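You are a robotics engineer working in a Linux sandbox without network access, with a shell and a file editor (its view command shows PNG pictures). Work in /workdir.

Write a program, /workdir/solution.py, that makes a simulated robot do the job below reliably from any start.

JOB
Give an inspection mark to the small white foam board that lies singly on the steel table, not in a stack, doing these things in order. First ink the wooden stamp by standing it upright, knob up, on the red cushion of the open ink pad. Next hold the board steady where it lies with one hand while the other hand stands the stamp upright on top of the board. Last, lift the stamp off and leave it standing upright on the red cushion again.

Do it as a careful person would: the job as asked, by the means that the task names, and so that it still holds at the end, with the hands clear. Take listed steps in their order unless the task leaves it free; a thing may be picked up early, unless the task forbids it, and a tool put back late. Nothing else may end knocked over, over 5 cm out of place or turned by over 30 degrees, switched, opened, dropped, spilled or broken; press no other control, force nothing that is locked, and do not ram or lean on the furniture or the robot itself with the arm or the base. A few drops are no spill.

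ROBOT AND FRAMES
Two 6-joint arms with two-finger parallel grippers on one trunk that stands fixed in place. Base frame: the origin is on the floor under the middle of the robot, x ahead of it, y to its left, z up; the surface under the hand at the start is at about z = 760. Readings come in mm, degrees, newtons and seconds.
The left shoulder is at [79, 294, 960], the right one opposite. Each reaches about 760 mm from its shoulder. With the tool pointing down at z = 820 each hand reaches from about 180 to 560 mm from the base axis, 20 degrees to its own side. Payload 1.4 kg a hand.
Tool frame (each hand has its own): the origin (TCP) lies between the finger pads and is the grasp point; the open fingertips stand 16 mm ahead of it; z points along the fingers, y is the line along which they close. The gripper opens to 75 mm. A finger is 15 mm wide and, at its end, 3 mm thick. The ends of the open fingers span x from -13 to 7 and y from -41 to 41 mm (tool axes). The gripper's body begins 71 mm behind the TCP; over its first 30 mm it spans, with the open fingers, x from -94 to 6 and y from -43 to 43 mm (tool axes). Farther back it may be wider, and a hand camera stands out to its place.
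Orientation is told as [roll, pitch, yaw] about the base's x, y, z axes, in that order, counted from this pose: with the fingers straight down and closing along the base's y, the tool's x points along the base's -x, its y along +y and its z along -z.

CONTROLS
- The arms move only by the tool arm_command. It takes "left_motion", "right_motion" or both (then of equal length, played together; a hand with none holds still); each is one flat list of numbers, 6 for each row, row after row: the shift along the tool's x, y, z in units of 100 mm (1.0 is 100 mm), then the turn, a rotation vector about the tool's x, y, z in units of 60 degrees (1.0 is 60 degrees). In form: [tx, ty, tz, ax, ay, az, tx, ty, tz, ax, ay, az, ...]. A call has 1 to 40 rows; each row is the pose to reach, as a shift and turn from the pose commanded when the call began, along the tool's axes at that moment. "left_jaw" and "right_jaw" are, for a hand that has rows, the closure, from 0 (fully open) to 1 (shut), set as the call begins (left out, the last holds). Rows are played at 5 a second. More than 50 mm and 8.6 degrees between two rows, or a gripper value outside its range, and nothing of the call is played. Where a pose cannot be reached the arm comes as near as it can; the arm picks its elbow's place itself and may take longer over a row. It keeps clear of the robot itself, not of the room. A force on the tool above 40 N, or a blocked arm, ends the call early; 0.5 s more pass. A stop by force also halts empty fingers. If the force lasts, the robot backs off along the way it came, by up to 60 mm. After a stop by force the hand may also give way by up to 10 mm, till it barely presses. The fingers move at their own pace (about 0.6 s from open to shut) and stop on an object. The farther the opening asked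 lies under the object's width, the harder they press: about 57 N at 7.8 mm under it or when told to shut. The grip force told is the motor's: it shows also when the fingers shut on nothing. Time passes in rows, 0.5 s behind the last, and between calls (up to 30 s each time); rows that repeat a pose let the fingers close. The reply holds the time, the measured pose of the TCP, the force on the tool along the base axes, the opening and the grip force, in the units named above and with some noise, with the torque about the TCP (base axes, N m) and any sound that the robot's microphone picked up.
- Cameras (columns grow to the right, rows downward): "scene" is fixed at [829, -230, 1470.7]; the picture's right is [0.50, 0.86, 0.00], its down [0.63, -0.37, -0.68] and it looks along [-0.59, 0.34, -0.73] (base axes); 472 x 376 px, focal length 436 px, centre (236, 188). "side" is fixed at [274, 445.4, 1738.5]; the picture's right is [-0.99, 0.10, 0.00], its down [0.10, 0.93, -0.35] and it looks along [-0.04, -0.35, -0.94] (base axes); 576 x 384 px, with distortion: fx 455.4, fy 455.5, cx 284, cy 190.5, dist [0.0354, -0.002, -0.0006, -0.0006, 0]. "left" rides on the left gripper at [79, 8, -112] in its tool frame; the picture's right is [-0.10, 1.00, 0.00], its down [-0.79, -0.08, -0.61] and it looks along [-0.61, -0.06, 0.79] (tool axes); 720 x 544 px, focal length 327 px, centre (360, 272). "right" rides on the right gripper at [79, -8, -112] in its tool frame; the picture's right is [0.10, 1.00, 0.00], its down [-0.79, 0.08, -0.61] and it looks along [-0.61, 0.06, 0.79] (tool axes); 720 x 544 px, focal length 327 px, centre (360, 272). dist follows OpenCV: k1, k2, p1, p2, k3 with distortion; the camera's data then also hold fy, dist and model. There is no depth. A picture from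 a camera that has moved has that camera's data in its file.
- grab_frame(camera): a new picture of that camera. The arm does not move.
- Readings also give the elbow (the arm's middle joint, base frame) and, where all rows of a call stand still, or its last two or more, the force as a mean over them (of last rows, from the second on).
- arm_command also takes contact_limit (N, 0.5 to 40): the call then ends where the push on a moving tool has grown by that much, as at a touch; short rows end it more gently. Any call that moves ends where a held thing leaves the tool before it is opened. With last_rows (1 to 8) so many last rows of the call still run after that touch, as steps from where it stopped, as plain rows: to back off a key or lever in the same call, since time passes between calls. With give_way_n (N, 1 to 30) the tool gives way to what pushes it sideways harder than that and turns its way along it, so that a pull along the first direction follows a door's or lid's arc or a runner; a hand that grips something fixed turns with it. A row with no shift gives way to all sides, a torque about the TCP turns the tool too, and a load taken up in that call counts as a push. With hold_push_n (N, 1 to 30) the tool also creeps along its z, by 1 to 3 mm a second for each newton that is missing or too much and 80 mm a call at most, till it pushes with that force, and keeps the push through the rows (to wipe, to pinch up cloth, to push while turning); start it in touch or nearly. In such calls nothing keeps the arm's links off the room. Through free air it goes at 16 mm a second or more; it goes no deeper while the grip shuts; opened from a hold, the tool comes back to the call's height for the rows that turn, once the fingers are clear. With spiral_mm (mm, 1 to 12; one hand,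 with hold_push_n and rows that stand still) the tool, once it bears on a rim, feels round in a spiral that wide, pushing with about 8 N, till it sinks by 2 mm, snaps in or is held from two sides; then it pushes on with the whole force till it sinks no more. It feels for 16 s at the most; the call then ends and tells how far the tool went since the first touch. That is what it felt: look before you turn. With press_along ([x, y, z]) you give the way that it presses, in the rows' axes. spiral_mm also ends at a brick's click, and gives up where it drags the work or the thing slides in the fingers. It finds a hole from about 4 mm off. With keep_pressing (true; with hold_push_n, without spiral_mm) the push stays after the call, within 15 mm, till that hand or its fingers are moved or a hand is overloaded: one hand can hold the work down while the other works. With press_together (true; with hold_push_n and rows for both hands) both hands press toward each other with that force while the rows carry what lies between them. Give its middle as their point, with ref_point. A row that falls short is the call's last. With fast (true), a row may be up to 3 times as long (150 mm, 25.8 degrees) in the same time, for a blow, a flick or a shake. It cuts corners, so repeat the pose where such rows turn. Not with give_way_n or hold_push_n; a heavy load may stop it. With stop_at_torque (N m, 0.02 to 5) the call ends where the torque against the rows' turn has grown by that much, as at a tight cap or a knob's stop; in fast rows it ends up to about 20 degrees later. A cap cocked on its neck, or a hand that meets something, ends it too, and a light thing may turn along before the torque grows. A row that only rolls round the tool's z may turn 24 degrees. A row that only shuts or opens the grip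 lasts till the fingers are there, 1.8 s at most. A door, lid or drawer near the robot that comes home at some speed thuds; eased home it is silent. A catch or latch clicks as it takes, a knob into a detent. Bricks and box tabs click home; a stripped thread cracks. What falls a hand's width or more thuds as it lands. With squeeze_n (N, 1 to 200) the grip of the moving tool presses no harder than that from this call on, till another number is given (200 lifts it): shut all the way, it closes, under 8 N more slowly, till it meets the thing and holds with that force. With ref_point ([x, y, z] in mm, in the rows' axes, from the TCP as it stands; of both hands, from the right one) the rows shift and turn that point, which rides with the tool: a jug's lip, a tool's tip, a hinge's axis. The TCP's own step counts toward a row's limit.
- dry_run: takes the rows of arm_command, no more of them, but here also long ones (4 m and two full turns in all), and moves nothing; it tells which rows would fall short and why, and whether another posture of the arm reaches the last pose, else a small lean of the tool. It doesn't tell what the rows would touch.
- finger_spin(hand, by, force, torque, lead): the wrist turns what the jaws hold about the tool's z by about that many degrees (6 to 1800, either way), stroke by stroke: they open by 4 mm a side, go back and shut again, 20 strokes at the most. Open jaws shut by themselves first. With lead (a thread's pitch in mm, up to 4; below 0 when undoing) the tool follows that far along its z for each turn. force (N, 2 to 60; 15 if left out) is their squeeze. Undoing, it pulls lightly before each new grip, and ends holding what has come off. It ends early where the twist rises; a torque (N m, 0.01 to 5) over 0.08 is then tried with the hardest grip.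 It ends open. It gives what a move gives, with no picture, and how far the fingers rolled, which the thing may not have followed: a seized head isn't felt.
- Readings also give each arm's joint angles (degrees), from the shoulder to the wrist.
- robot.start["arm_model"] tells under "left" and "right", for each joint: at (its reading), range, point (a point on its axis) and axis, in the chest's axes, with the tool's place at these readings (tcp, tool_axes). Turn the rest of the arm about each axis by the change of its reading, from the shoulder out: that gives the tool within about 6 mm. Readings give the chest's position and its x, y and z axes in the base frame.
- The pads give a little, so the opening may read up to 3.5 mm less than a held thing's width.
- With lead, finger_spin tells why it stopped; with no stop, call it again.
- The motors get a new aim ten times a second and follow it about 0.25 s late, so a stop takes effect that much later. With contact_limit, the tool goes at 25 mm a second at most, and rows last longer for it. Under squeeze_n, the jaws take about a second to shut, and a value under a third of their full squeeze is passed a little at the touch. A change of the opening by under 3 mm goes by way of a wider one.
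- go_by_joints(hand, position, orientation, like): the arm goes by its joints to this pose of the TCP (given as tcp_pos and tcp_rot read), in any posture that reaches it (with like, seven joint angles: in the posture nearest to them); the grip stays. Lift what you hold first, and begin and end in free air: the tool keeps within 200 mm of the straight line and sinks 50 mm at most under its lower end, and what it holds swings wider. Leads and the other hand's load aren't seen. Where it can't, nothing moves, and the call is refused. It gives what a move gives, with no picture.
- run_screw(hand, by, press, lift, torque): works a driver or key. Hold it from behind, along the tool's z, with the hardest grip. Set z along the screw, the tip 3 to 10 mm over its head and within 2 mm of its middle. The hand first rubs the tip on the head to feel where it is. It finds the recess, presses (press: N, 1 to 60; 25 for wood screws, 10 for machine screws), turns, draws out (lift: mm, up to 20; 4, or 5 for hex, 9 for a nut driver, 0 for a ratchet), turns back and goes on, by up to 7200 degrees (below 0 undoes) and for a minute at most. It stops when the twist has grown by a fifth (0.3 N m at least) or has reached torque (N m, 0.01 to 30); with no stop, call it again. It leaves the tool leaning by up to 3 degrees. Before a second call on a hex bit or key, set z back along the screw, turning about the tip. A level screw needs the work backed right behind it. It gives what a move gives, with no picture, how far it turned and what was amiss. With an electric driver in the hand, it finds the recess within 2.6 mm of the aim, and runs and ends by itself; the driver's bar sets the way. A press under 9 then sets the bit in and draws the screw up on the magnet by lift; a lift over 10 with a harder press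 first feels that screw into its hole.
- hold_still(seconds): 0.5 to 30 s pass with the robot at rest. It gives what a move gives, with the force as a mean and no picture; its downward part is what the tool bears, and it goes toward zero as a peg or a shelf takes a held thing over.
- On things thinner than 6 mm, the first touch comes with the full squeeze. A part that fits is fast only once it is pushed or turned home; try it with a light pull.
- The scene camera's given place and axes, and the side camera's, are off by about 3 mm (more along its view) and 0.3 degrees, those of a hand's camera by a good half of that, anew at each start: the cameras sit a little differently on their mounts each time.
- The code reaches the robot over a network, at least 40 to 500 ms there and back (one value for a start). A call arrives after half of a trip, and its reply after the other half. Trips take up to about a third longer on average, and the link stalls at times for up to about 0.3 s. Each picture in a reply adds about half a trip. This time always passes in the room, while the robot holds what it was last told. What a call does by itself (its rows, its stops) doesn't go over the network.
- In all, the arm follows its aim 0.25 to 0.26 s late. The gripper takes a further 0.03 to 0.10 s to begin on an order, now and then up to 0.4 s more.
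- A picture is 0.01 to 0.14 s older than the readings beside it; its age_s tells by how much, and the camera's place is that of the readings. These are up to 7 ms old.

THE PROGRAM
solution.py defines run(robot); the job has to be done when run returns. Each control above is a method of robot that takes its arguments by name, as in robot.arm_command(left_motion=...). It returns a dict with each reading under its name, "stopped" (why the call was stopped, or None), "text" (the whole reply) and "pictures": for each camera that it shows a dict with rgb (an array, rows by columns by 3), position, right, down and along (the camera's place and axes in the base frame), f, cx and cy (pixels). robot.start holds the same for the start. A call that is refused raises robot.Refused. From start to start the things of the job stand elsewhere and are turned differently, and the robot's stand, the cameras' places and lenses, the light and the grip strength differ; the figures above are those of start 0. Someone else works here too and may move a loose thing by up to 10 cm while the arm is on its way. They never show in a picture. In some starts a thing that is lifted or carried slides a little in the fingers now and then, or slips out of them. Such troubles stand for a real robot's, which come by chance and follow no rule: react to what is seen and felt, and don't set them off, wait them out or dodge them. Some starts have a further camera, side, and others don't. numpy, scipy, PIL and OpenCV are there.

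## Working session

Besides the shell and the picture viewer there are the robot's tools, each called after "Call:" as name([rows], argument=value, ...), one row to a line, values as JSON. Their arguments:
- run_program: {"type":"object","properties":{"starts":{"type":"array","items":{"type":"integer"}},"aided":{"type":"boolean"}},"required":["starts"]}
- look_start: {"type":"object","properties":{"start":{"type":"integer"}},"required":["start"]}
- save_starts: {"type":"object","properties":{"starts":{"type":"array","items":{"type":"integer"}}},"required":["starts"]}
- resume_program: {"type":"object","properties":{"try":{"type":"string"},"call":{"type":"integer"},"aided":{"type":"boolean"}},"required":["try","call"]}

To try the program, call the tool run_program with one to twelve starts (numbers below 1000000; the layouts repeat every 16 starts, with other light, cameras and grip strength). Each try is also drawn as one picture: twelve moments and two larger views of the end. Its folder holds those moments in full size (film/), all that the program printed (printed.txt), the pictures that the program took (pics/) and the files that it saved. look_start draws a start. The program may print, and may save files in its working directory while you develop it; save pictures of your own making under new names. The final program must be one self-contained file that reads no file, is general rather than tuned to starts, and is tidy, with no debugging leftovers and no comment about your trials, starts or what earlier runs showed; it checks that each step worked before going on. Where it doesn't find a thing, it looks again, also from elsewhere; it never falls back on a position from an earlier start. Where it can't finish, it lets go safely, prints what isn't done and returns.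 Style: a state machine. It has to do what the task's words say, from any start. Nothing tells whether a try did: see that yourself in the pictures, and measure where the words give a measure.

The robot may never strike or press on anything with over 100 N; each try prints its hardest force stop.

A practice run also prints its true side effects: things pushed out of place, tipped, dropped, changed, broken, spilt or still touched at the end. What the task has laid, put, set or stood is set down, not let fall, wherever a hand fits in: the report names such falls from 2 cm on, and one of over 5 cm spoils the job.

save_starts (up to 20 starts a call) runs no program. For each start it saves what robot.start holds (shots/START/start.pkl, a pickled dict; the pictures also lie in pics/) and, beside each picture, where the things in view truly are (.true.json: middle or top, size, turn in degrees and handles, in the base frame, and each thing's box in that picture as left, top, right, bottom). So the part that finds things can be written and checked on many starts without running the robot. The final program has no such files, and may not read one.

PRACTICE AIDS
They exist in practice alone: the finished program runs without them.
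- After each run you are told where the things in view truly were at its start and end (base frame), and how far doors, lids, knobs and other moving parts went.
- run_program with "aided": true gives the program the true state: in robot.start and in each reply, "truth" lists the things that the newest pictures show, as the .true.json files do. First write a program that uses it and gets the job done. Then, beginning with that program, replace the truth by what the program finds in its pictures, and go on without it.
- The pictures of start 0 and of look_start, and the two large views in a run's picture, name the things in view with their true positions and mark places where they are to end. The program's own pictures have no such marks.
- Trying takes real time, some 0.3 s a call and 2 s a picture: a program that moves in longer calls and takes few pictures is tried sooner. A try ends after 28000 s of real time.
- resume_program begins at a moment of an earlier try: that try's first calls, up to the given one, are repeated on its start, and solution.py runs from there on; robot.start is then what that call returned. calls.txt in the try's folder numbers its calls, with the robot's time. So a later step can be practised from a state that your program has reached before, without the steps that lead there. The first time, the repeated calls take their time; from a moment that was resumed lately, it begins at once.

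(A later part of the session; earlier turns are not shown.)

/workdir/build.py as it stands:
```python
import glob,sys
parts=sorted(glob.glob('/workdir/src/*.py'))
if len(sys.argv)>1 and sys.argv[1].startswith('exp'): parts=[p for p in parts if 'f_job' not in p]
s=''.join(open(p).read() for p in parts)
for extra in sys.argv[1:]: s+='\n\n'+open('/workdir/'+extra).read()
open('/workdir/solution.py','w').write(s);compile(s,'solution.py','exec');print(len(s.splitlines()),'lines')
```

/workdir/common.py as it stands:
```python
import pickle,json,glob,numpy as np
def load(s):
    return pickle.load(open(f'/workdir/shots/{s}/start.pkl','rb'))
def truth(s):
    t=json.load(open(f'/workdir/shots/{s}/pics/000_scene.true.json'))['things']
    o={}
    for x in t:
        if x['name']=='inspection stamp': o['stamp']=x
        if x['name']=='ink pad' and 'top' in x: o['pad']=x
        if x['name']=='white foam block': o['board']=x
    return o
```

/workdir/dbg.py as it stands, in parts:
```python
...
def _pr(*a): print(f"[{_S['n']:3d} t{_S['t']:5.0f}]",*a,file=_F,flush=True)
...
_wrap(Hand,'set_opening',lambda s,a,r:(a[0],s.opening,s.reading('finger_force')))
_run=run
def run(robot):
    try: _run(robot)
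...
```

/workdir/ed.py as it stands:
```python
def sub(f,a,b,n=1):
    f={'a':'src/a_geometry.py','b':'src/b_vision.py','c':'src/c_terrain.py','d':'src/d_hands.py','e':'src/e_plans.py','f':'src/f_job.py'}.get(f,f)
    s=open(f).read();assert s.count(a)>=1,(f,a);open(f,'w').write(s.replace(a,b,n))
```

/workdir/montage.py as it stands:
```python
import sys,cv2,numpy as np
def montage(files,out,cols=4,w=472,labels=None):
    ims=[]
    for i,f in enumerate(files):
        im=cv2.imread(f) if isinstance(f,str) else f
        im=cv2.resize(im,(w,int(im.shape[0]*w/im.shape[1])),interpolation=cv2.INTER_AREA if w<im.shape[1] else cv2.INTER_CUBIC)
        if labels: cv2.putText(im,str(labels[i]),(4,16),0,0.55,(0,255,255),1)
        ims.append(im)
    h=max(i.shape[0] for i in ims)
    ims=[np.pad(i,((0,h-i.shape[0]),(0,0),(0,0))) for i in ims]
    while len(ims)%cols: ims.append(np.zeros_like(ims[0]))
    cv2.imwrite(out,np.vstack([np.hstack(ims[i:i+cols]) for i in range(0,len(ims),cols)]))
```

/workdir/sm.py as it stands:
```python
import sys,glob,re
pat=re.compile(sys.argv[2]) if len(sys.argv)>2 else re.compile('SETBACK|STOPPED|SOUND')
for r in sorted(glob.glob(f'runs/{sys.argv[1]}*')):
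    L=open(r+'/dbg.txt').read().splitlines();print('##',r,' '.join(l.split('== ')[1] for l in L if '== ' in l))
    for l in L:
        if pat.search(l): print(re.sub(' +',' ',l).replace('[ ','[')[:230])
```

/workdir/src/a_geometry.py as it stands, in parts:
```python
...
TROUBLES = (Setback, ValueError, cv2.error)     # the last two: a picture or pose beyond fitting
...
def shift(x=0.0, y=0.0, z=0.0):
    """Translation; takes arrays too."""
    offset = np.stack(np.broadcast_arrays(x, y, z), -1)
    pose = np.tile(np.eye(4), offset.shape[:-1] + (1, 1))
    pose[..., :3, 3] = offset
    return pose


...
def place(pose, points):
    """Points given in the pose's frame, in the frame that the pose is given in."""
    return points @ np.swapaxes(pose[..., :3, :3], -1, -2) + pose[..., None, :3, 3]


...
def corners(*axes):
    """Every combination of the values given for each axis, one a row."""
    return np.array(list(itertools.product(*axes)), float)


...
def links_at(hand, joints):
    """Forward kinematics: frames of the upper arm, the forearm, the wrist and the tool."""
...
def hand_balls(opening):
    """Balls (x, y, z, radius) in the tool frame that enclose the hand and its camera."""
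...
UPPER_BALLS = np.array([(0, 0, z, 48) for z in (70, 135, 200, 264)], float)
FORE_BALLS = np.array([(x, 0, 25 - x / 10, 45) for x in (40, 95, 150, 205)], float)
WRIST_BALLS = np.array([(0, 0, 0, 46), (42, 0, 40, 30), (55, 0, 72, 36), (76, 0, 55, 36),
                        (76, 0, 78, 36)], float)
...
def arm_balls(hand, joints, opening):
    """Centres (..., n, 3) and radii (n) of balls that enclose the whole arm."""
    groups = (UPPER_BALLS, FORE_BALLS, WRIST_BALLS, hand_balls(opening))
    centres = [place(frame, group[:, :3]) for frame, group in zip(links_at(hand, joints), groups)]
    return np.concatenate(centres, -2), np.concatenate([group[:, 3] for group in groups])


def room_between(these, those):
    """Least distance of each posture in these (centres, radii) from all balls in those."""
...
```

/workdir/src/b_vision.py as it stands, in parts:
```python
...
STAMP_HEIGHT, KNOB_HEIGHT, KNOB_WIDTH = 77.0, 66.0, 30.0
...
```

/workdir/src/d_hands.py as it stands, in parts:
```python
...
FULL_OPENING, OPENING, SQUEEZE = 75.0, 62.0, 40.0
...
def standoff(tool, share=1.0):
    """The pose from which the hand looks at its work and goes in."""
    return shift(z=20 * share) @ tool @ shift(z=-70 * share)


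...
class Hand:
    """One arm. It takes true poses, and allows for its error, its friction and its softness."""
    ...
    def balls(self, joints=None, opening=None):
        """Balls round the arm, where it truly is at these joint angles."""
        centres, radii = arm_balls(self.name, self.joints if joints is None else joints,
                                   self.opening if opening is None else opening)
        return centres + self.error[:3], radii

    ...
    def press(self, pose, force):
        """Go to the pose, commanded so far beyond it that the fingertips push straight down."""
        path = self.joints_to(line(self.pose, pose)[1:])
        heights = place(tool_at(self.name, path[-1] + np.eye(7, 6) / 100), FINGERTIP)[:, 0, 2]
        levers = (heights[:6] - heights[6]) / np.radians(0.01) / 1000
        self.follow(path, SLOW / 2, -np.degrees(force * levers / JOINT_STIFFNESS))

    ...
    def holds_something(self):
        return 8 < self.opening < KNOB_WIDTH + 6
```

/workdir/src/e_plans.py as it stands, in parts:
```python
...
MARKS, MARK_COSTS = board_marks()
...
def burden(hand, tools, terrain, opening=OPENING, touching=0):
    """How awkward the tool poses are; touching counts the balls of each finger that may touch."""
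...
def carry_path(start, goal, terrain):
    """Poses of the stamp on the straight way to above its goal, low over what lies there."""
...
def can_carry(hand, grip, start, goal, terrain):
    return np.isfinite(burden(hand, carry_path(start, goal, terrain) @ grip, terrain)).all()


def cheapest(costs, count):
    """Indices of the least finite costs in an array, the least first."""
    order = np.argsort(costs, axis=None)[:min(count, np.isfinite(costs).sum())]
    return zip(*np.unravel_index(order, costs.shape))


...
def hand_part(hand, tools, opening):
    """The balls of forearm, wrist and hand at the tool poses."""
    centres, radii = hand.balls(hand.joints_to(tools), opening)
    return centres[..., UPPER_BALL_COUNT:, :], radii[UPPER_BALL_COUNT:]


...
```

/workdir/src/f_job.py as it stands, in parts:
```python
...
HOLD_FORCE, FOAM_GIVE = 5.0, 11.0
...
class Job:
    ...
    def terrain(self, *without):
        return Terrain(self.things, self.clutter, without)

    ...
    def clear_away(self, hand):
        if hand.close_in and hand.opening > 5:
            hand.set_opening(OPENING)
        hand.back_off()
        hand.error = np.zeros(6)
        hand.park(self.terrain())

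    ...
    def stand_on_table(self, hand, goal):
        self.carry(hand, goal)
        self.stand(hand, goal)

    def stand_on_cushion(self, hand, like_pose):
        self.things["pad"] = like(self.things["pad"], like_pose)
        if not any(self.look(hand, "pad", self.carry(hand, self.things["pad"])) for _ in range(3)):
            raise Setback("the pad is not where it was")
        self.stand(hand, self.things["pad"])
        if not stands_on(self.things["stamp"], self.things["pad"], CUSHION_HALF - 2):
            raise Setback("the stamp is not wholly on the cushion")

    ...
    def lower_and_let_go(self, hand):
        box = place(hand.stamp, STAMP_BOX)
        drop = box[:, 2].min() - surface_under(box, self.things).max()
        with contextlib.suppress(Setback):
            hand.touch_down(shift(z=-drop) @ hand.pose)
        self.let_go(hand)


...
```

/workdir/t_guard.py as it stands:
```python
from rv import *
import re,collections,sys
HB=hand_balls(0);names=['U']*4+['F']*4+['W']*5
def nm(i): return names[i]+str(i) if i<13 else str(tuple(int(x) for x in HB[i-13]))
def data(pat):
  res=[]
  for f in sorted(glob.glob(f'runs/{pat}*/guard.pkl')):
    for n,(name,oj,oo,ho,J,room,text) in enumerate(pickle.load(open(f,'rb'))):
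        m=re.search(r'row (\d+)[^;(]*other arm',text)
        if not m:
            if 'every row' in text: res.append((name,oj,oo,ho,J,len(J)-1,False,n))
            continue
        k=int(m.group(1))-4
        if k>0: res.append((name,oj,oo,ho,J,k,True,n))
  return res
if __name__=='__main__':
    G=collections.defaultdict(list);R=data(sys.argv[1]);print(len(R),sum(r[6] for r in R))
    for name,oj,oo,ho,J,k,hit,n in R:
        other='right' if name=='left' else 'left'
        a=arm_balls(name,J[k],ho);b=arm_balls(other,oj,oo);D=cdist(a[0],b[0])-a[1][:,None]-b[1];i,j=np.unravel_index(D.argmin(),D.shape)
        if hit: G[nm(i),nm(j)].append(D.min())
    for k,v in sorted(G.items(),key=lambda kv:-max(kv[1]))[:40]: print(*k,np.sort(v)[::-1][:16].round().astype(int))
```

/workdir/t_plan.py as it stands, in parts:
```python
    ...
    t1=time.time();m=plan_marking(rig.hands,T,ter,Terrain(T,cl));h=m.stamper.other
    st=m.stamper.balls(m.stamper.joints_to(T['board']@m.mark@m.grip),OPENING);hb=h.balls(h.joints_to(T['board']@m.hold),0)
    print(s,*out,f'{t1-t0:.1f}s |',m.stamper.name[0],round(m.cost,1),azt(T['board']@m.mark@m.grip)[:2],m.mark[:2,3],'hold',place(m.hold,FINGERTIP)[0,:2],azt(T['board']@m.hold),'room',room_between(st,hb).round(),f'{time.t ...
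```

Call:
run_program(starts=[14], aided=true)

```text
start 14: the program ran to its end; ended at 1858 s after 1829 calls; force stops 0; side effects: none; picture: runs/027_start14/film.png
truly, at the start (base frame, mm): inspection stamp middle [387.0, -210.0, 798.0], turned 141.0 degrees; ink pad top [262.0, 211.0, 774.0], turned -78.0 degrees; white foam block middle [531.0, -106.0, 777.0], turned -100.0 degrees; ink pad middle [297.0, 219.0, 768.0], turned -78.0 degrees; count key middle [489.0, -258.0, 797.0], slid to -0.0 (shut 0.0, open 5.0); zero key middle [489.0, -297.0, 797.0], slid to -0.0 (shut 0.0, open 5.0); tally counter middle [505.0, -275.0, 783.0], turned -90.0 degrees; check scale tare button middle [496.0, -511.0, 779.0], slid to -0.0 (shut 0.0, open 2.0); second hooked bottom flap middle [530.0, 406.0, 773.0], turned to 2.5 degrees (shut 90.0, open 0.0); second hooked bottom flap middle [543.0, 408.0, 789.0], turned to 3.7 degrees (shut 90.0, open 0.0); second hooked bottom flap middle [541.0, 410.0, 786.0], turned to 3.5 degrees (shut 90.0, open 0.0); second hooked bottom flap middle [532.0, 408.0, 770.0], turned to 2.2 degrees (shut 90.0, open 0.0); check scale middle [585.0, -460.0, 769.0], turned -93.0 degrees; second hooked bottom flap middle [540.0, 412.0, 783.0], turned to 2.7 degrees (shut 90.0, open 0.0); second hooked bottom flap middle [539.0, 413.0, 779.0], turned to 2.5 degrees (shut 90.0, open 0.0); second hooked bottom flap middle [559.0, 407.0, 791.0], turned to 2.5 degrees (shut 90.0, open 0.0)
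truly, at the end (base frame, mm): inspection stamp middle [387.0, -210.0, 798.0], turned 141.0 degrees; ink pad top [262.0, 211.0, 774.0], turned -78.0 degrees; white foam block middle [531.0, -106.0, 777.0], turned -100.0 degrees; count key middle [489.0, -258.0, 797.0], slid to -0.0 (shut 0.0, open 5.0); tally counter middle [505.0, -275.0, 783.0], turned -90.0 degrees; zero key middle [489.0, -297.0, 797.0], slid to -0.0 (shut 0.0, open 5.0); ink pad middle [297.0, 219.0, 768.0], turned -78.0 degrees; bottom tongue flap middle [539.0, 430.0, 791.0], turned to -3.5 degrees (shut 90.0, open 0.0); bottom tongue flap middle [537.0, 431.0, 788.0], turned to -3.8 degrees (shut 90.0, open 0.0); bottom tongue flap middle [528.0, 428.0, 775.0], turned to -2.6 degrees (shut 90.0, open 0.0); second hooked bottom flap middle [530.0, 406.0, 773.0], turned to 2.5 degrees (shut 90.0, open 0.0); bottom tongue flap middle [536.0, 433.0, 785.0], turned to -3.2 degrees (shut 90.0, open 0.0); second hooked bottom flap middle [543.0, 408.0, 789.0], turned to 3.7 degrees (shut 90.0, open 0.0); second hooked bottom flap middle [541.0, 410.0, 786.0], turned to 3.5 degrees (shut 90.0, open 0.0); bottom tongue flap middle [535.0, 435.0, 781.0], turned to -2.5 degrees (shut 90.0, open 0.0); second hooked bottom flap middle [540.0, 412.0, 783.0], turned to 2.7 degrees (shut 90.0, open 0.0)
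truly, parts that move: count key slides from 0 (shut) to 5 (open) mm: -0 at the start, -0 to -0 on the way, -0 at the end; zero key slides from 0 (shut) to 5 (open) mm: -0 at the start, -0 to -0 on the way, -0 at the end; check scale tare button slides from 0 (shut) to 2 (open) mm: -0 at the start, -0 to -0 on the way, -0 at the end; second hooked bottom flap turns from 90 (shut) to 0 (open) degrees: 2.5 at the start, 2.5 to 2.5 on the way, 2.5 at the end; second hooked bottom flap turns from 90 (shut) to 0 (open) degrees: 3.7 at the start, 3.7 to 3.7 on the way, 3.7 at the end; second hooked bottom flap turns from 90 (shut) to 0 (open) degrees: 3.5 at the start, 3.5 to 3.5 on the way, 3.5 at the end; second hooked bottom flap turns from 90 (shut) to 0 (open) degrees: 2.2 at the start, 2.2 to 2.2 on the way, 2.2 at the end; second hooked bottom flap turns from 90 (shut) to 0 (open) degrees: 2.7 at the start, 2.7 to 2.7 on the way, 2.7 at the end
```

```bash
cd /workdir && python t_guard.py 027
```

```text
1747 1531
W12 U3 [ 26]
W12 F4 [ 21]
W12 F5 [ 20   8  -7 -11]
(-2, -1, 10, 6) (-76, -28, -76, 20) [ 15  -2 -10]
(-76, 15, -58, 17) W8 [ 13  12  11   9   9   9   8   8   8   8   8   7   7   6   5   5]
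(-76, 15, -58, 17) (-44, 0, -190, 33) [12 12  9  6  3  3  0 -1 -1 -2 -3 -5 -7]
(-76, -15, -58, 17) (-44, 0, -190, 33) [12 10  9  7  7  5  2  2  2  0  0 -1 -1 -2 -3 -3]
(-76, 28, -76, 20) W8 [11  8  8  8  3 -2 -5]
(-76, -15, -58, 17) W8 [ 10   8   7   7   7   7   7   6   6   5   5   5   5   4   4   4]
(-76, 15, -58, 17) (-44, 0, -165, 33) [10  2  0  0 -1 -1 -2 -2 -3 -3]
(-76, -28, -76, 20) W8 [ 10   9   8   8   8   8   7   3   2]
(-76, -15, -58, 17) (-44, 0, -165, 33) [10  5  2  1 -1 -2 -6 -6]
(-2, -1, 10, 6) (-76, -15, -58, 17) [ 9]
(-76, 28, -76, 20) F7 [ 9 -1]
(-3, 2, 0, 10) (-12, 28, -76, 20) [  9 -14]
(-76, 0, -76, 20) W8 [ 8  7  6]
(-76, -15, -58, 17) W12 [ 7  7  2  1  0 -1 -1 -1 -1 -2 -2 -2 -2 -2 -3 -3]
(-76, 15, -58, 17) W10 [ 7 -2 -3 -3 -3 -4 -4 -5 -5 -5 -6 -6 -6 -7 -7 -7]
(-44, 0, -135, 33) W12 [  7  -8  -9 -12 -13 -13 -16 -16 -16 -17 -17 -18 -20 -22 -23 -24]
(-32, -8, -40, 15) W12 [ 6]
(-2, 1, 10, 6) (-44, -28, -76, 20) [ 6]
W12 W8 [ 6  5  4  2  0  0  0  0 -1 -1 -1 -1 -1 -1 -2 -2]
W12 F7 [  5  -2  -4  -5  -5  -5  -7  -7  -7  -7  -7  -8  -9  -9  -9 -10]
(-76, 15, -58, 17) (-76, -28, -76, 20) [ 4]
(-76, -15, -58, 17) F7 [ 4  1  0 -4 -5 -6 -7 -7]
(-2, -1, 10, 6) (-12, -28, -76, 20) [ 4]
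(-76, 15, -58, 17) W9 [ 4  3  2 -1 -1 -2 -2 -3 -3 -6]
(-76, 15, -58, 17) W11 [ 3  1  1 -1 -1 -1 -2 -2 -3 -3 -4 -4 -4 -4 -4 -4]
(-76, -15, -58, 17) W9 [ 3  1  1  1  0 -3 -4 -5 -5 -6 -7 -9]
(-42, 15, -58, 17) W8 [ 3 -1]
(-6, -4, -15, 13) (-44, 0, -190, 33) [ 2]
(-76, -15, -58, 17) (-44, 0, -135, 33) [ 1  1  0 -1 -2 -3 -4 -6]
W12 W10 [  1  -2  -2  -4  -4  -5  -5  -5  -6  -7  -8  -8  -8  -9  -9 -11]
(-76, 0, -76, 20) W12 [ 1 -1 -1 -1 -1 -1 -2 -2 -3 -3 -4 -4 -5 -6 -6 -6]
(-76, 15, -58, 17) F7 [  1  -2  -7  -7  -7 -11 -11 -11 -11 -12]
W12 W9 [ 1  1 -5 -5 -5 -6 -6]
(-76, -15, -58, 17) W11 [ 1  1  0  0 -1 -1 -2 -2 -2 -3 -3 -4 -4 -4 -4 -5]
(-2, 1, 10, 6) (87, 0, -122, 22) [  1  -7 -13]
(-76, -15, -58, 17) (-76, -28, -76, 20) [ 1 -9]
(-3, -2, 0, 10) W11 [ 1]
```

```bash
cd /workdir && cat > t_g4.py <<'EOF'
from t_guard import *
from scipy.optimize import minimize
R=data('026')+data('027')
# half sets: link, x,y,z,r, mirrored?, finger?
B=[(0,*b,0,0) for b in UPPER_BALLS]+[(1,*b,0,0) for b in FORE_BALLS]+[(2,*b,0,0) for b in WRIST_BALLS]
for i,b in enumerate(hand_balls(0)):
    if b[1]<0: continue
    B.append((3,*b,int(b[1]>0),int(i<16)))
extra=[(1,0,0,0,40,0,0),(1,20,0,50,30,0,0),(1,70,0,50,30,0,0),(1,240,0,0,35,0,0),(2,40,0,0,25,0,0),(3,-44,0,-210,25,0,0)]
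B=np.array(B+(extra if 'x' in sys.argv else []),float)
idx=np.r_[np.arange(len(B)),np.flatnonzero(B[:,5])];sgn=np.r_[np.ones(len(B)),-np.ones(int(B[:,5].sum()))]
link=B[idx,0].astype(int);fing=B[idx,6]
Fa=[];Fb=[];oa=[];ob=[];hit=[]
for name,oj,oo,ho,J,k,h,n in R:
    other='right' if name=='left' else 'left'
    Fa.append(links_at(name,(J[k]+J[k-1])/2 if h else J[k]));Fb.append(links_at(other,oj));oa.append(ho);ob.append(oo);hit.append(h)
Fa=np.array(Fa)[:,link];Fb=np.array(Fb)[:,link];oa=np.array(oa);ob=np.array(ob);hit=np.array(hit)
def cen(P,F,o):
    p=np.tile(P[idx,:3],(len(F),1,1));p[...,1]=(p[...,1]+fing*o[:,None]/2)*sgn
    return np.einsum('nbij,nbj->nbi',F[...,:3,:3],p)+F[...,:3,3]
def dist(P):
    a,b=cen(P,Fa,oa),cen(P,Fb,ob);v=a[:,:,None]-b[:,None];n=np.linalg.norm(v,axis=-1);return n-P[idx,3][:,None]-P[idx,3],v/n[...,None]
P0=B[:,1:5].copy()
def f(x,tau):
    P=x.reshape(-1,4);D,u=dist(P);m=D.min((1,2));w=np.exp(-(D-m[:,None,None])/tau);s=w.sum((1,2));w/=s[:,None,None];d=m-tau*np.log(s)
    e=np.where(hit,d,np.minimum(d,0));L=(np.sqrt(e**2+4)).sum()+0.002*((P-P0)[:,:3]**2).sum();g=e/np.sqrt(e**2+4)
    w*=g[:,None,None];ga=np.einsum('nbij,nbi->bj',Fa[...,:3,:3],(w[...,None]*u).sum(2));gb=-np.einsum('nbij,nbi->bj',Fb[...,:3,:3],(w[...,None]*u).sum(1))
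    G=np.c_[ga+gb,-w.sum((0,2))-w.sum((0,1))];G[:,1]*=sgn;out=np.zeros_like(P);np.add.at(out,idx,G);out[:,:3]+=0.004*(P-P0)[:,:3];out[B[:,5]==0,1]=0
    return L,out.ravel()
x=P0.ravel()
for tau in (3,1.5,.5): x=minimize(f,x,args=(tau,),jac=True,method='L-BFGS-B',options=dict(maxiter=80)).x
P=x.reshape(-1,4);D=dist(P)[0];d=D.min((1,2));print('resid',np.percentile(d[hit],[0,1,5,50,95,99,100]),'free',np.percentile(d[~hit],[0,5,50]))
k=D.reshape(len(D),-1).argmin(1);cnt=np.bincount(np.r_[idx[k//len(idx)],idx[k%len(idx)]],minlength=len(B))
for b,p,c in zip(B,P,cnt): print(int(b[0]),b[1:5],'->',p,c)
EOF
time python t_g4.py x
```

```text
resid [-14.2  -9.4  -5.7   0.2   5.6   7.9  24.9] free [-12.1  -5.3   2.0]
0 [  0.0   0.0  70.0  48.0] -> [  0.0   0.0  70.0  48.0] 0
0 [   0.0    0.0  135.0   48.0] -> [   0.0    0.0  135.0   48.0] 0
0 [   0.0    0.0  200.0   48.0] -> [   0.0    0.0  200.0   48.0] 0
0 [   0.0    0.0  264.0   48.0] -> [ -2.4   0.0 265.3  48.3] 0
1 [ 40.0   0.0  21.0  45.0] -> [ 32.3   0.0  43.3  85.4] 25
1 [ 95.0   0.0  15.5  45.0] -> [ 73.8   0.0  26.3  48.4] 0
1 [ 150.0    0.0   10.0   45.0] -> [ 159.7    0.0   16.4   34.3] 99
1 [ 205.0    0.0    4.5   45.0] -> [ 222.8    0.0    4.7   39.1] 143
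2 [  0.0   0.0   0.0  46.0] -> [33.1  0.0 -5.8 44.8] 262
2 [ 42.0   0.0  40.0  30.0] -> [ 56.4   0.0  44.5  29.3] 69
2 [ 55.0   0.0  72.0  36.0] -> [ 57.1   0.0  70.5  28.2] 298
2 [ 76.0   0.0  55.0  36.0] -> [ 86.3   0.0  76.2  24.5] 534
2 [ 76.0   0.0  78.0  36.0] -> [ 75.1   0.0  69.0  32.5] 640
3 [-2.0  1.0 10.0  6.0] -> [-38.6   8.9 -10.4   1.3] 83
3 [-3.0  2.0  0.0 10.0] -> [  5.0  12.4 -17.6   1.9] 66
3 [ -6.0   4.0 -15.0  13.0] -> [ -4.1 -10.7 -18.9 -18.0] 0
3 [-10.0   8.0 -33.0  17.0] -> [ -8.3  -5.9 -39.2 -12.7] 1
3 [-32.0   8.0 -40.0  15.0] -> [-31.2  -0.8 -48.4 -10.6] 0
3 [ -8.0  15.0 -55.0  18.0] -> [ -3.4  28.8 -69.9   2.0] 105
3 [-42.0  15.0 -58.0  17.0] -> [-46.0  28.0 -59.3   4.4] 115
3 [-76.0  15.0 -58.0  17.0] -> [-84.9  15.8 -58.3  13.7] 827
3 [-12.0   0.0 -76.0  20.0] -> [  3.6   0.0 -78.5  16.8] 25
3 [-12.0  28.0 -76.0  20.0] -> [-21.0  42.7 -85.8   0.4] 29
3 [-44.0   0.0 -76.0  20.0] -> [-44.5   0.0 -81.0   8.9] 1
3 [-44.0  28.0 -76.0  20.0] -> [-59.5  39.1 -95.2   5.3] 44
3 [-76.0   0.0 -76.0  20.0] -> [-98.2   0.0 -67.0   2.6] 62
3 [-76.0  28.0 -76.0  20.0] -> [-67.8  18.2 -74.7  -7.9] 0
3 [ -44.0    0.0 -105.0   33.0] -> [ -46.6    0.0 -101.8    2.8] 0
3 [ -44.0    0.0 -135.0   33.0] -> [ -44.3    0.0 -146.4   29.7] 80
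3 [ -44.0    0.0 -165.0   33.0] -> [ -43.6    0.0 -165.5   23.3] 0
3 [ -44.0    0.0 -190.0   33.0] -> [ -43.1    0.0 -169.2   30.1] 19
3 [   0.0    0.0 -116.0   12.0] -> [  -1.1    0.0 -114.0    3.5] 1
3 [  25.0    0.0 -118.0   12.0] -> [  24.4    0.0 -118.7   -5.2] 0
3 [  52.0    0.0 -120.0   12.0] -> [  57.1    0.0 -123.9    6.1] 26
3 [  87.0    0.0 -122.0   22.0] -> [  94.0    0.0 -120.1    6.6] 152
1 [  0.0   0.0   0.0  40.0] -> [  0.0   0.0   0.0  40.2] 0
1 [ 20.0   0.0  50.0  30.0] -> [ 20.0   0.0  50.0  30.0] 0
1 [ 70.0   0.0  50.0  30.0] -> [ 70.0   0.0  50.1  30.7] 0
1 [ 240.0    0.0    0.0   35.0] -> [259.0   0.0  -4.3  48.0] 388
2 [ 40.0   0.0   0.0  25.0] -> [40.3  0.0 -1.3 28.2] 0
3 [ -44.0    0.0 -210.0   25.0] -> [ -47.7    0.0 -205.8   12.4] 0
real	5m24.514s
user	4m35.996s
sys	1m10.132s
```

```bash
cd /workdir && cat > t_g5.py <<'EOF'
from t_guard import *
import dev
R=[r for r in data('026')+data('027') if r[6]]
def ev(tag,F,W):
    dev.FORE_BALLS=np.array(F,float);dev.WRIST_BALLS=np.array(W,float);d=[];pairs=[]
    for name,oj,oo,ho,J,k,h,n in R:
        a=arm_balls(name,J[k],ho);b=arm_balls('right' if name=='left' else 'left',oj,oo);D=cdist(a[0],b[0])-a[1][:,None]-b[1];d.append(D.min());pairs.append(np.unravel_index(D.argmin(),D.shape))
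    d=np.array(d);print(tag,np.percentile(d,[0,5,25,50,75,95,99,100]),[(round(d[i]),*map(int,pairs[i])) for i in np.argsort(-d)[:60:6]])
F0=FORE_BALLS.tolist();W0=WRIST_BALLS.tolist()
ev('now',F0,W0)
ev('a',[(35,0,35,70)]+F0[1:],W0+[(36,0,-6,45)])
ev('b',[(35,0,35,70),(100,0,20,45),(160,0,14,38),(215,0,5,40)],[(0,0,0,46),(38,0,-6,45),(56,0,44,31),(57,0,70,30),(80,0,72,31)])
ev('c',[(35,0,35,72),(100,0,20,45),(160,0,14,38),(215,0,5,40)],[(0,0,0,46),(40,0,-6,47),(56,0,44,31),(57,0,70,30),(80,0,72,32)])
EOF
python t_g5.py
```

```text
now [-25.0 -22.4 -16.0  -9.1  -2.9  10.4  15.9  36.2] [(36, 12, 4), (20, 12, 5), (17, 27, 41), (16, 27, 41), (16, 28, 41), (15, 14, 31), (14, 13, 31), (14, 27, 40), (13, 27, 41), (13, 27, 40)]
a [-25.0 -22.4 -16.1  -9.2  -3.2   3.8   6.5  11.3] [(11, 10, 4), (8, 28, 13), (7, 29, 13), (7, 28, 13), (6, 22, 12), (6, 29, 13), (6, 28, 13), (5, 29, 8), (5, 28, 13), (5, 28, 13)]
b [-25.0 -16.8  -6.6  -2.4   1.2   5.1   8.2  19.5] [(20, 11, 4), (15, 11, 4), (9, 17, 10), (8, 36, 12), (7, 27, 8), (7, 28, 12), (7, 27, 8), (7, 36, 12), (6, 27, 12), (6, 27, 9)]
c [-25.0 -17.1  -7.3  -3.4   0.1   4.2   7.4  17.5] [(18, 11, 4), (13, 12, 4), (8, 28, 8), (7, 27, 8), (7, 28, 8), (6, 12, 8), (6, 35, 12), (5, 12, 8), (5, 27, 8), (5, 12, 8)]
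```

```bash
cd /workdir && cp -r src src_bak_025 && cat > e6.py <<'EOF'
from ed import sub
sub('a','''FORE_BALLS = np.array([(x, 0, 25 - x / 10, 45) for x in (40, 95, 150, 205)], float)
WRIST_BALLS = np.array([(0, 0, 0, 46), (42, 0, 40, 30), (55, 0, 72, 36), (76, 0, 55, 36),
                        (76, 0, 78, 36)], float)''','''FORE_BALLS = np.array([(35, 0, 35, 70), (100, 0, 20, 45), (160, 0, 14, 40), (215, 0, 5, 40)], float)
WRIST_BALLS = np.array([(0, 0, 0, 46), (40, 0, -6, 47), (56, 0, 44, 31), (57, 0, 70, 31),
                        (80, 0, 72, 33)], float)''')
sub('b','''KNOB = shift(z=KNOB_HEIGHT)
''','''FOAM_GIVE = 11.0                            # how far the held board's top sinks
KNOB, PRESSED = shift(z=KNOB_HEIGHT), shift(z=-FOAM_GIVE)
''')
sub('f','HOLD_FORCE, FOAM_GIVE = 5.0, 11.0','HOLD_FORCE = 5.0')
sub('f','pressed_top = shift(z=-FOAM_GIVE) @','pressed_top = PRESSED @')
sub('f','holder.press(shift(z=-FOAM_GIVE) @ pose, push)','holder.press(PRESSED @ pose, push)')
sub('e','hand_part(stamper.other, board @ holds, 0)','hand_part(stamper.other, PRESSED @ board @ holds, 0)')
sub('e','''            foot = place(board @ MARKS[mark], corners((-14, 14), (0,), (12,))), np.full(2, 12.0)
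''','''            foot = place(board @ MARKS[mark], corners((-14, 14), (0,), (0,))), np.full(2, 4.0)
''')
sub('e','obstacles = (hand_part(stamper, tools[mark, grip], OPENING), foot,','obstacles = (hand_part(stamper, PRESSED @ tools[mark, grip], OPENING), foot,')
sub('e','np.where(room > 20, ((38 - room).clip(0) / 11) ** 2, np.inf)','np.where(room > 22, ((48 - room).clip(0) / 11) ** 2, np.inf)')
sub('d','''    def holds_something(self):
        return 8 < self.opening < KNOB_WIDTH + 6
''','''    def holds_something(self):
        return 8 < self.opening < KNOB_WIDTH + 6

    def carries_stamp(self):
        return self.grip is not None and self.holds_something()
''')
sub('f','''        for hand in self.hands:
            if not hand.parked:
                hand.failures.append(hand.joints)
            if hand.grip is not None and hand.holds_something():
                self.put_down_nearby(hand)
            hand.grip = None
''','''        remedies = (lambda hand: self.clear_away(hand.other), Hand.get_in_step,
                    self.put_down_on_cushion, self.put_down_nearby)
        for hand in self.hands:
            if not hand.parked:
                hand.failures.append(hand.joints)
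        for hand in self.hands:
            for remedy in remedies:
                with contextlib.suppress(*TROUBLES):
                    if hand.carries_stamp():
                        remedy(hand)
            if hand.carries_stamp():
                self.lower_and_let_go(hand)
            hand.grip = None
''')
sub('f','''                if hand.grip is not None and hand.holds_something():
                    self.lower_and_let_go(hand)
                self.clear_away(hand)''','''                if hand.carries_stamp():
                    self.lower_and_let_go(hand)
                self.clear_away(hand)''')
sub('f','''    def put_down_nearby(self, hand):
        """Stand the held stamp on a bare spot, or failing that leave it where it is."""
''','''    def put_down_on_cushion(self, hand):
        """Take an inked stamp back to the cushion, if the hand gets there."""
        goal = self.transfer.goal
        if self.inked and can_carry(hand, hand.grip, hand.stamp, goal, self.terrain()):
            self.stand_on_cushion(hand, goal)

    def put_down_nearby(self, hand):
        """Stand the held stamp on a bare spot, if the hand gets to one."""
''')
sub('f','''        with contextlib.suppress(Setback):
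            for (index,) in cheapest(costs, 30):
                if can_carry(hand, hand.grip, hand.stamp, goals[index], terrain):
                    return self.stand_on_table(hand, goals[index])
        if hand.grip is not None and hand.holds_something():
            self.lower_and_let_go(hand)
''','''        for (index,) in cheapest(costs, 30):
            if can_carry(hand, hand.grip, hand.stamp, goals[index], terrain):
                self.stand_on_table(hand, goals[index])
                return
''')
EOF
python e6.py; sed -i "s/st=m.stamper.balls(m.stamper.joints_to(T\['board'\]@m.mark@m.grip),OPENING);hb=h.balls(h.joints_to(T\['board'\]@m.hold),0)/st=m.stamper.balls(m.stamper.joints_to(np.vstack([(PRESSED@T['board']@m.mark)[None],carry_path(T['stamp'],T['board']@m.mark,ter)])@m.grip),OPENING);hb=h.balls(h.joints_to(PRESSED@T['board']@m.hold),0)/; s/room_between(st,hb).round()/room_between(st,hb).min().round()/" t_plan.py;  python t_plan.py | cut -c1-200
```

```text
0 l c0.3 [-129.0   30.0]->[-52.0] 0.0s | l 3.1 [-93.0  30.0] [24.0 -8.0] hold [-58.0  33.0] [ 72.0  50.0   0.0 -50.0] room 40.0 2.9s
1 l c0.1 [-65.0  30.0]->[ 41.0] 0.0s | l 3.7 [-82.0  45.0] [-24.0  -8.0] hold [ 58.0  33.0] [ 63.0  50.0   0.0 -50.0] room 42.0 2.3s
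2 l c0.1 [-70.0  30.0]->[ 15.0] 0.0s | l 2.4 [-95.0  38.0] [ 24.0   8.0] hold [-58.0  33.0] [ 110.0   40.0    0.0   40.0] room 47.0 2.1s
3 l c0.0 [-7.0 20.0]->[-41.0] 0.1s | l 5.5 [-55.0  38.0] [-24.0   8.0] hold [ 58.0 -33.0] [ 75.0  40.0   0.0 -40.0] room 31.0 3.4s
4 r c0.4 [ 59.0  38.0]->[ 39.0] 0.1s | l 4.2 [-74.0  52.0] [ 24.0   8.0] hold [-58.0 -33.0] [ 56.0  50.0   0.0 -50.0] room 48.0 1.7s
5 l c0.0 [-26.0  20.0]->[-50.0] 0.0s | l 3.2 [-99.0  45.0] [ 24.0   8.0] hold [-58.0 -33.0] [ 86.0  40.0   0.0 -40.0] room 48.0 2.7s
6 l c0.0 [-89.0  20.0]->[-48.0] 0.0s | l 2.2 [-68.0  30.0] [-24.0   8.0] hold [ 58.0 -33.0] [ 117.0   40.0    0.0   40.0] room 42.0 6.6s
7 l c0.0 [-43.0  20.0]->[ 39.0] 0.0s | l 2.3 [-55.0  30.0] [-24.0  -8.0] hold [ 58.0  33.0] [ 120.0   40.0    0.0   40.0] room 42.0 6.4s
8 l c0.0 [-85.0  20.0]->[ 35.0] 0.0s | l 2.8 [-49.0  45.0] [24.0 -8.0] hold [-58.0  33.0] [ 96.0  40.0   0.0 -40.0] room 43.0 5.3s
9 l c0.0 [-39.0  20.0]->[-34.0] 0.1s | l 3.3 [-63.0  30.0] [24.0 -8.0] hold [-58.0  33.0] [ 87.0  40.0   0.0  40.0] room 39.0 3.0s
10 r c0.0 [-28.0  20.0]->[ 96.0] 0.0s | r 3.5 [ 63.0  38.0] [ 24.0   8.0] hold [-58.0 -33.0] [-77.0  50.0   0.0 -50.0] room 43.0 3.3s
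11 l c0.5 [-75.0  38.0]->[ 52.0] 0.0s | l 2.6 [-45.0  30.0] [-24.0   8.0] hold [ 58.0 -33.0] [ 110.0   40.0    0.0   40.0] room 39.0 5.2s
12 l c0.0 [-104.0   20.0]->[-29.0] 0.0s | l 2.2 [-61.0  30.0] [24.0 -8.0] hold [-58.0  33.0] [ 109.0   40.0    0.0   40.0] room 42.0 3.1s
13 l c0.0 [-22.0  20.0]->[-26.0] 0.1s | l 2.9 [-80.0  38.0] [24.0 -8.0] hold [-58.0  33.0] [ 80.0  40.0   0.0 -40.0] room 39.0 2.4s
14 r c0.1 [-39.0  30.0]->[ 102.0] 0.0s | l 4.6 [-90.0  52.0] [-24.0  -8.0] hold [ 58.0  33.0] [ 80.0  40.0   0.0 -40.0] room 46.0 3.0s
15 l c0.1 [-51.0  30.0]->[-59.0] 0.0s | l 3.0 [-64.0  38.0] [-24.0  -8.0] hold [ 58.0  33.0] [76.0 10.0  9.0 -3.0] room 45.0 1.7s
```

```bash
cd /workdir && cat > e7.py <<'EOF'
from ed import sub
sub('e','''            path = carry_path(stamp, board @ MARKS[mark], terrain) @ grips[grip]
            if not np.isfinite(burden(stamper, path, terrain)).all():
                continue
            tried.add(key)
            foot = place(board @ MARKS[mark], corners((-14, 14), (0,), (0,))), np.full(2, 4.0)
            way = np.vstack([path[::-2], standoff(stamp @ grips[grip])[None]])
            obstacles = (hand_part(stamper, PRESSED @ tools[mark, grip], OPENING), foot,
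                         hand_part(stamper, way, OPENING))
''','''            if not can_carry(stamper, grips[grip], stamp, board @ MARKS[mark], terrain):
                continue
            tried.add(key)
            obstacles = swept(stamper, grips[grip], stamp, board @ MARKS[mark], terrain)
''')
sub('e','''def best_hold(''','''def swept(hand, grip, stamp, mark, terrain):
    """Balls round the hand at the mark, and round the stamp's block and the hand on their way."""
    stamps = np.vstack([[PRESSED @ mark], carry_path(stamp, mark, terrain)[::-2]])
    tools = np.vstack([stamps @ grip, [standoff(stamp @ grip)]])
    blocks = place(stamps, corners((-14, 14), (0,), (11,))), np.full(2, 10.0)
    return hand_part(hand, tools[0], OPENING), blocks, hand_part(hand, tools[1:], OPENING)


def best_hold(''')
sub('e','((48 - room).clip(0) / 11) ** 2','((48 - room).clip(0) / 8) ** 2')
EOF
python e7.py; python t_plan.py | cut -c1-200; time python t_cov.py board | sort -n
```

```text
0 l c0.3 [-129.0   30.0]->[-52.0] 0.1s | l 3.0 [-83.0  38.0] [24.0 -8.0] hold [-58.0  33.0] [57.0 10.0  9.0 -3.0] room 45.0 3.3s
1 l c0.1 [-65.0  30.0]->[ 41.0] 0.0s | l 4.0 [-82.0  45.0] [-24.0  -8.0] hold [ 58.0  33.0] [ 63.0  50.0   0.0 -50.0] room 42.0 3.0s
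2 l c0.1 [-70.0  30.0]->[ 15.0] 0.1s | l 2.9 [-55.0  38.0] [ 24.0   8.0] hold [-58.0 -33.0] [ 95.0  40.0   0.0  40.0] room 51.0 4.0s
3 l c0.0 [-7.0 20.0]->[-41.0] 0.1s | l 6.8 [-65.0  45.0] [-24.0   8.0] hold [ 58.0 -33.0] [ 75.0  40.0   0.0 -40.0] room 34.0 5.9s
4 r c0.4 [ 59.0  38.0]->[ 39.0] 0.0s | l 4.7 [-54.0  45.0] [ 24.0   8.0] hold [-58.0 -33.0] [ 86.0  50.0   0.0 -50.0] room 42.0 1.9s
5 l c0.0 [-26.0  20.0]->[-50.0] 0.0s | l 3.4 [-99.0  38.0] [ 24.0   8.0] hold [-58.0 -33.0] [ 56.0  50.0   0.0 -50.0] room 43.0 3.8s
6 l c0.0 [-89.0  20.0]->[-48.0] 0.0s | l 2.5 [-68.0  30.0] [-24.0   8.0] hold [ 58.0 -33.0] [ 117.0   40.0    0.0   40.0] room 42.0 9.6s
7 l c0.0 [-43.0  20.0]->[ 39.0] 0.0s | l 2.6 [-55.0  30.0] [-24.0  -8.0] hold [ 58.0  33.0] [ 120.0   40.0    0.0   40.0] room 42.0 9.5s
8 l c0.0 [-85.0  20.0]->[ 35.0] 0.0s | l 3.1 [-59.0  38.0] [24.0 -8.0] hold [-58.0  33.0] [ 96.0  50.0   0.0 -50.0] room 46.0 6.9s
9 l c0.0 [-39.0  20.0]->[-34.0] 0.1s | l 3.1 [-53.0  38.0] [ 24.0   8.0] hold [-58.0  33.0] [ 87.0  40.0   0.0  40.0] room 45.0 3.8s
10 r c0.0 [-28.0  20.0]->[ 96.0] 0.1s | r 3.8 [ 63.0  38.0] [ 24.0   8.0] hold [-58.0 -33.0] [-77.0  50.0   0.0 -50.0] room 43.0 5.1s
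11 l c0.5 [-75.0  38.0]->[ 52.0] 0.0s | l 2.4 [-65.0  38.0] [-24.0   8.0] hold [ 58.0 -33.0] [ 110.0   40.0    0.0   40.0] room 50.0 5.9s
12 l c0.0 [-104.0   20.0]->[-29.0] 0.1s | l 2.5 [-61.0  30.0] [24.0 -8.0] hold [-58.0  33.0] [ 109.0   40.0    0.0   40.0] room 42.0 4.4s
13 l c0.0 [-22.0  20.0]->[-26.0] 0.0s | l 2.8 [-80.0  45.0] [24.0 -8.0] hold [-58.0  33.0] [ 80.0  40.0   0.0 -40.0] room 47.0 2.8s
14 r c0.1 [-39.0  30.0]->[ 102.0] 0.0s | l 4.6 [-90.0  52.0] [-24.0  -8.0] hold [ 58.0  33.0] [ 80.0  40.0   0.0 -40.0] room 46.0 3.5s
15 l c0.1 [-51.0  30.0]->[-59.0] 0.0s | l 3.1 [-64.0  38.0] [-24.0  -8.0] hold [ 58.0  33.0] [76.0 10.0  9.0 -3.0] room 45.0 2.2s
0 [538 -60]l3/2s [ 490   22]l3/3s [ 396   22]l3/6s [348 -60]l3/6s -- --
1 [ 626   86]l6/2s [ 578  168]l4/2s [ 484  168]l4/4s [ 436   86]l4/6s [ 483    4]l4/4s [ 578    4]l4/2s
2 [ 596   18]l4/2s [ 548  100]l3/3s -- [ 406   18]l3/7s [453 -64]l3/4s [548 -64]l3/2s
3 [650 -12]l8/1s [ 602   70]l6/2s [ 508   70]l3/6s [460 -12]l4/9s [507 -94]l4/6s [602 -94]l8/5s
4 [ 696   16]l12/1s [ 648   98]l6/1s [ 554   98]l3/3s [ 506   16]l3/5s [554 -66]l4/4s [648 -66]l7/2s
5 [570 -54]l7/4s [ 522   28]l3/4s [ 428   28]l2/8s [380 -54]l3/8s [ 427 -136]l3/5s [ 522 -136]l6/4s
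6 [ 437    8]l3/7s [ 390   90]l3/11s -- [ 247    8]l3/9s [294 -74]l2/8s [390 -74]l3/9s
7 [ 463   63]l3/7s -- -- [ 273   63]l2/9s [320 -19]l2/10s [416 -19]l2/8s
8 [ 544   26]l4/4s [ 496  108]l3/6s -- [ 354   26]l3/12s [401 -56]l3/11s [496 -56]l3/5s
9 [631 -35]l4/2s [ 584   47]l4/3s [ 488   47]l3/7s -- [ 488 -117]l3/7s [ 584 -117]l4/3s
10 [ 666   50]l14/2s [ 618  132]r9/6s [ 524  132]r3/8s -- [524 -32]l4/7s [618 -32]l7/5s
11 [ 516   15]l3/6s [ 468   97]l3/6s -- [ 326   15]l2/11s [373 -67]l3/10s [468 -67]l3/6s
12 [541 -55]l3/3s [ 494   27]l3/6s [ 398   27]l3/9s [351 -55]l2/10s [ 398 -137]l3/6s [ 494 -137]l3/4s
13 [645  -4]l8/2s [ 598   78]l4/2s [ 502   78]l3/7s [455  -4]l3/8s [502 -86]l3/5s [598 -86]l4/2s
14 [ 626 -106]FAIL [578 -24]l7/5s [484 -24]l3/6s [ 436 -106]l3/7s -- --
15 [ 591 -132]l8/3s [544 -50]l3/3s [448 -50]l3/6s [ 401 -132]l3/6s -- --
real	3m44.728s
user	7m20.316s
sys	0m0.952s
```

```bash
cd /workdir && python - <<'EOF'
s=open('dbg.py').read()
s=s.replace("_run=run\n","""_play=Hand.play
def _pl(self,joints,**k):
    try: _play(self,joints,**k)
    except Setback: _pr('    TEXT',[l for l in self.rig.readings['text'].split('\\n') if 'reach' in l or 'stop' in l]);raise
    finally:
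        o=self.other;J=np.vstack([joints,self.joints]);r=room_between(arm_balls(self.name,J,self.opening),arm_balls(o.name,o.joints,o.opening)).min()
        if r<60: _pr('    room',round(r),'true',round(room_between(self.balls(J),o.balls()).min()))
Hand.play=_pl
_run=run
""")
open('dbg.py','w').write(s)
s=open('sm.py').read()
s=s.replace("    for l in L:\n","    R=np.array([[int(x) for x in l.split()[-3::2]] for l in L if '  room ' in l]+[[99,99]]);print('   room',R.min(0))\n    for l in L:\n").replace('import sys,glob,re','import sys,glob,re,numpy as np').replace("'SETBACK|STOPPED|SOUND'","'SETBACK|STOPPED|SOUND|TEXT'")
open('sm.py','w').write(s)
EOF
python t_fixed.py 2>&1 | tail -8; python build.py dbg.py
```

```text
1701 lines
```

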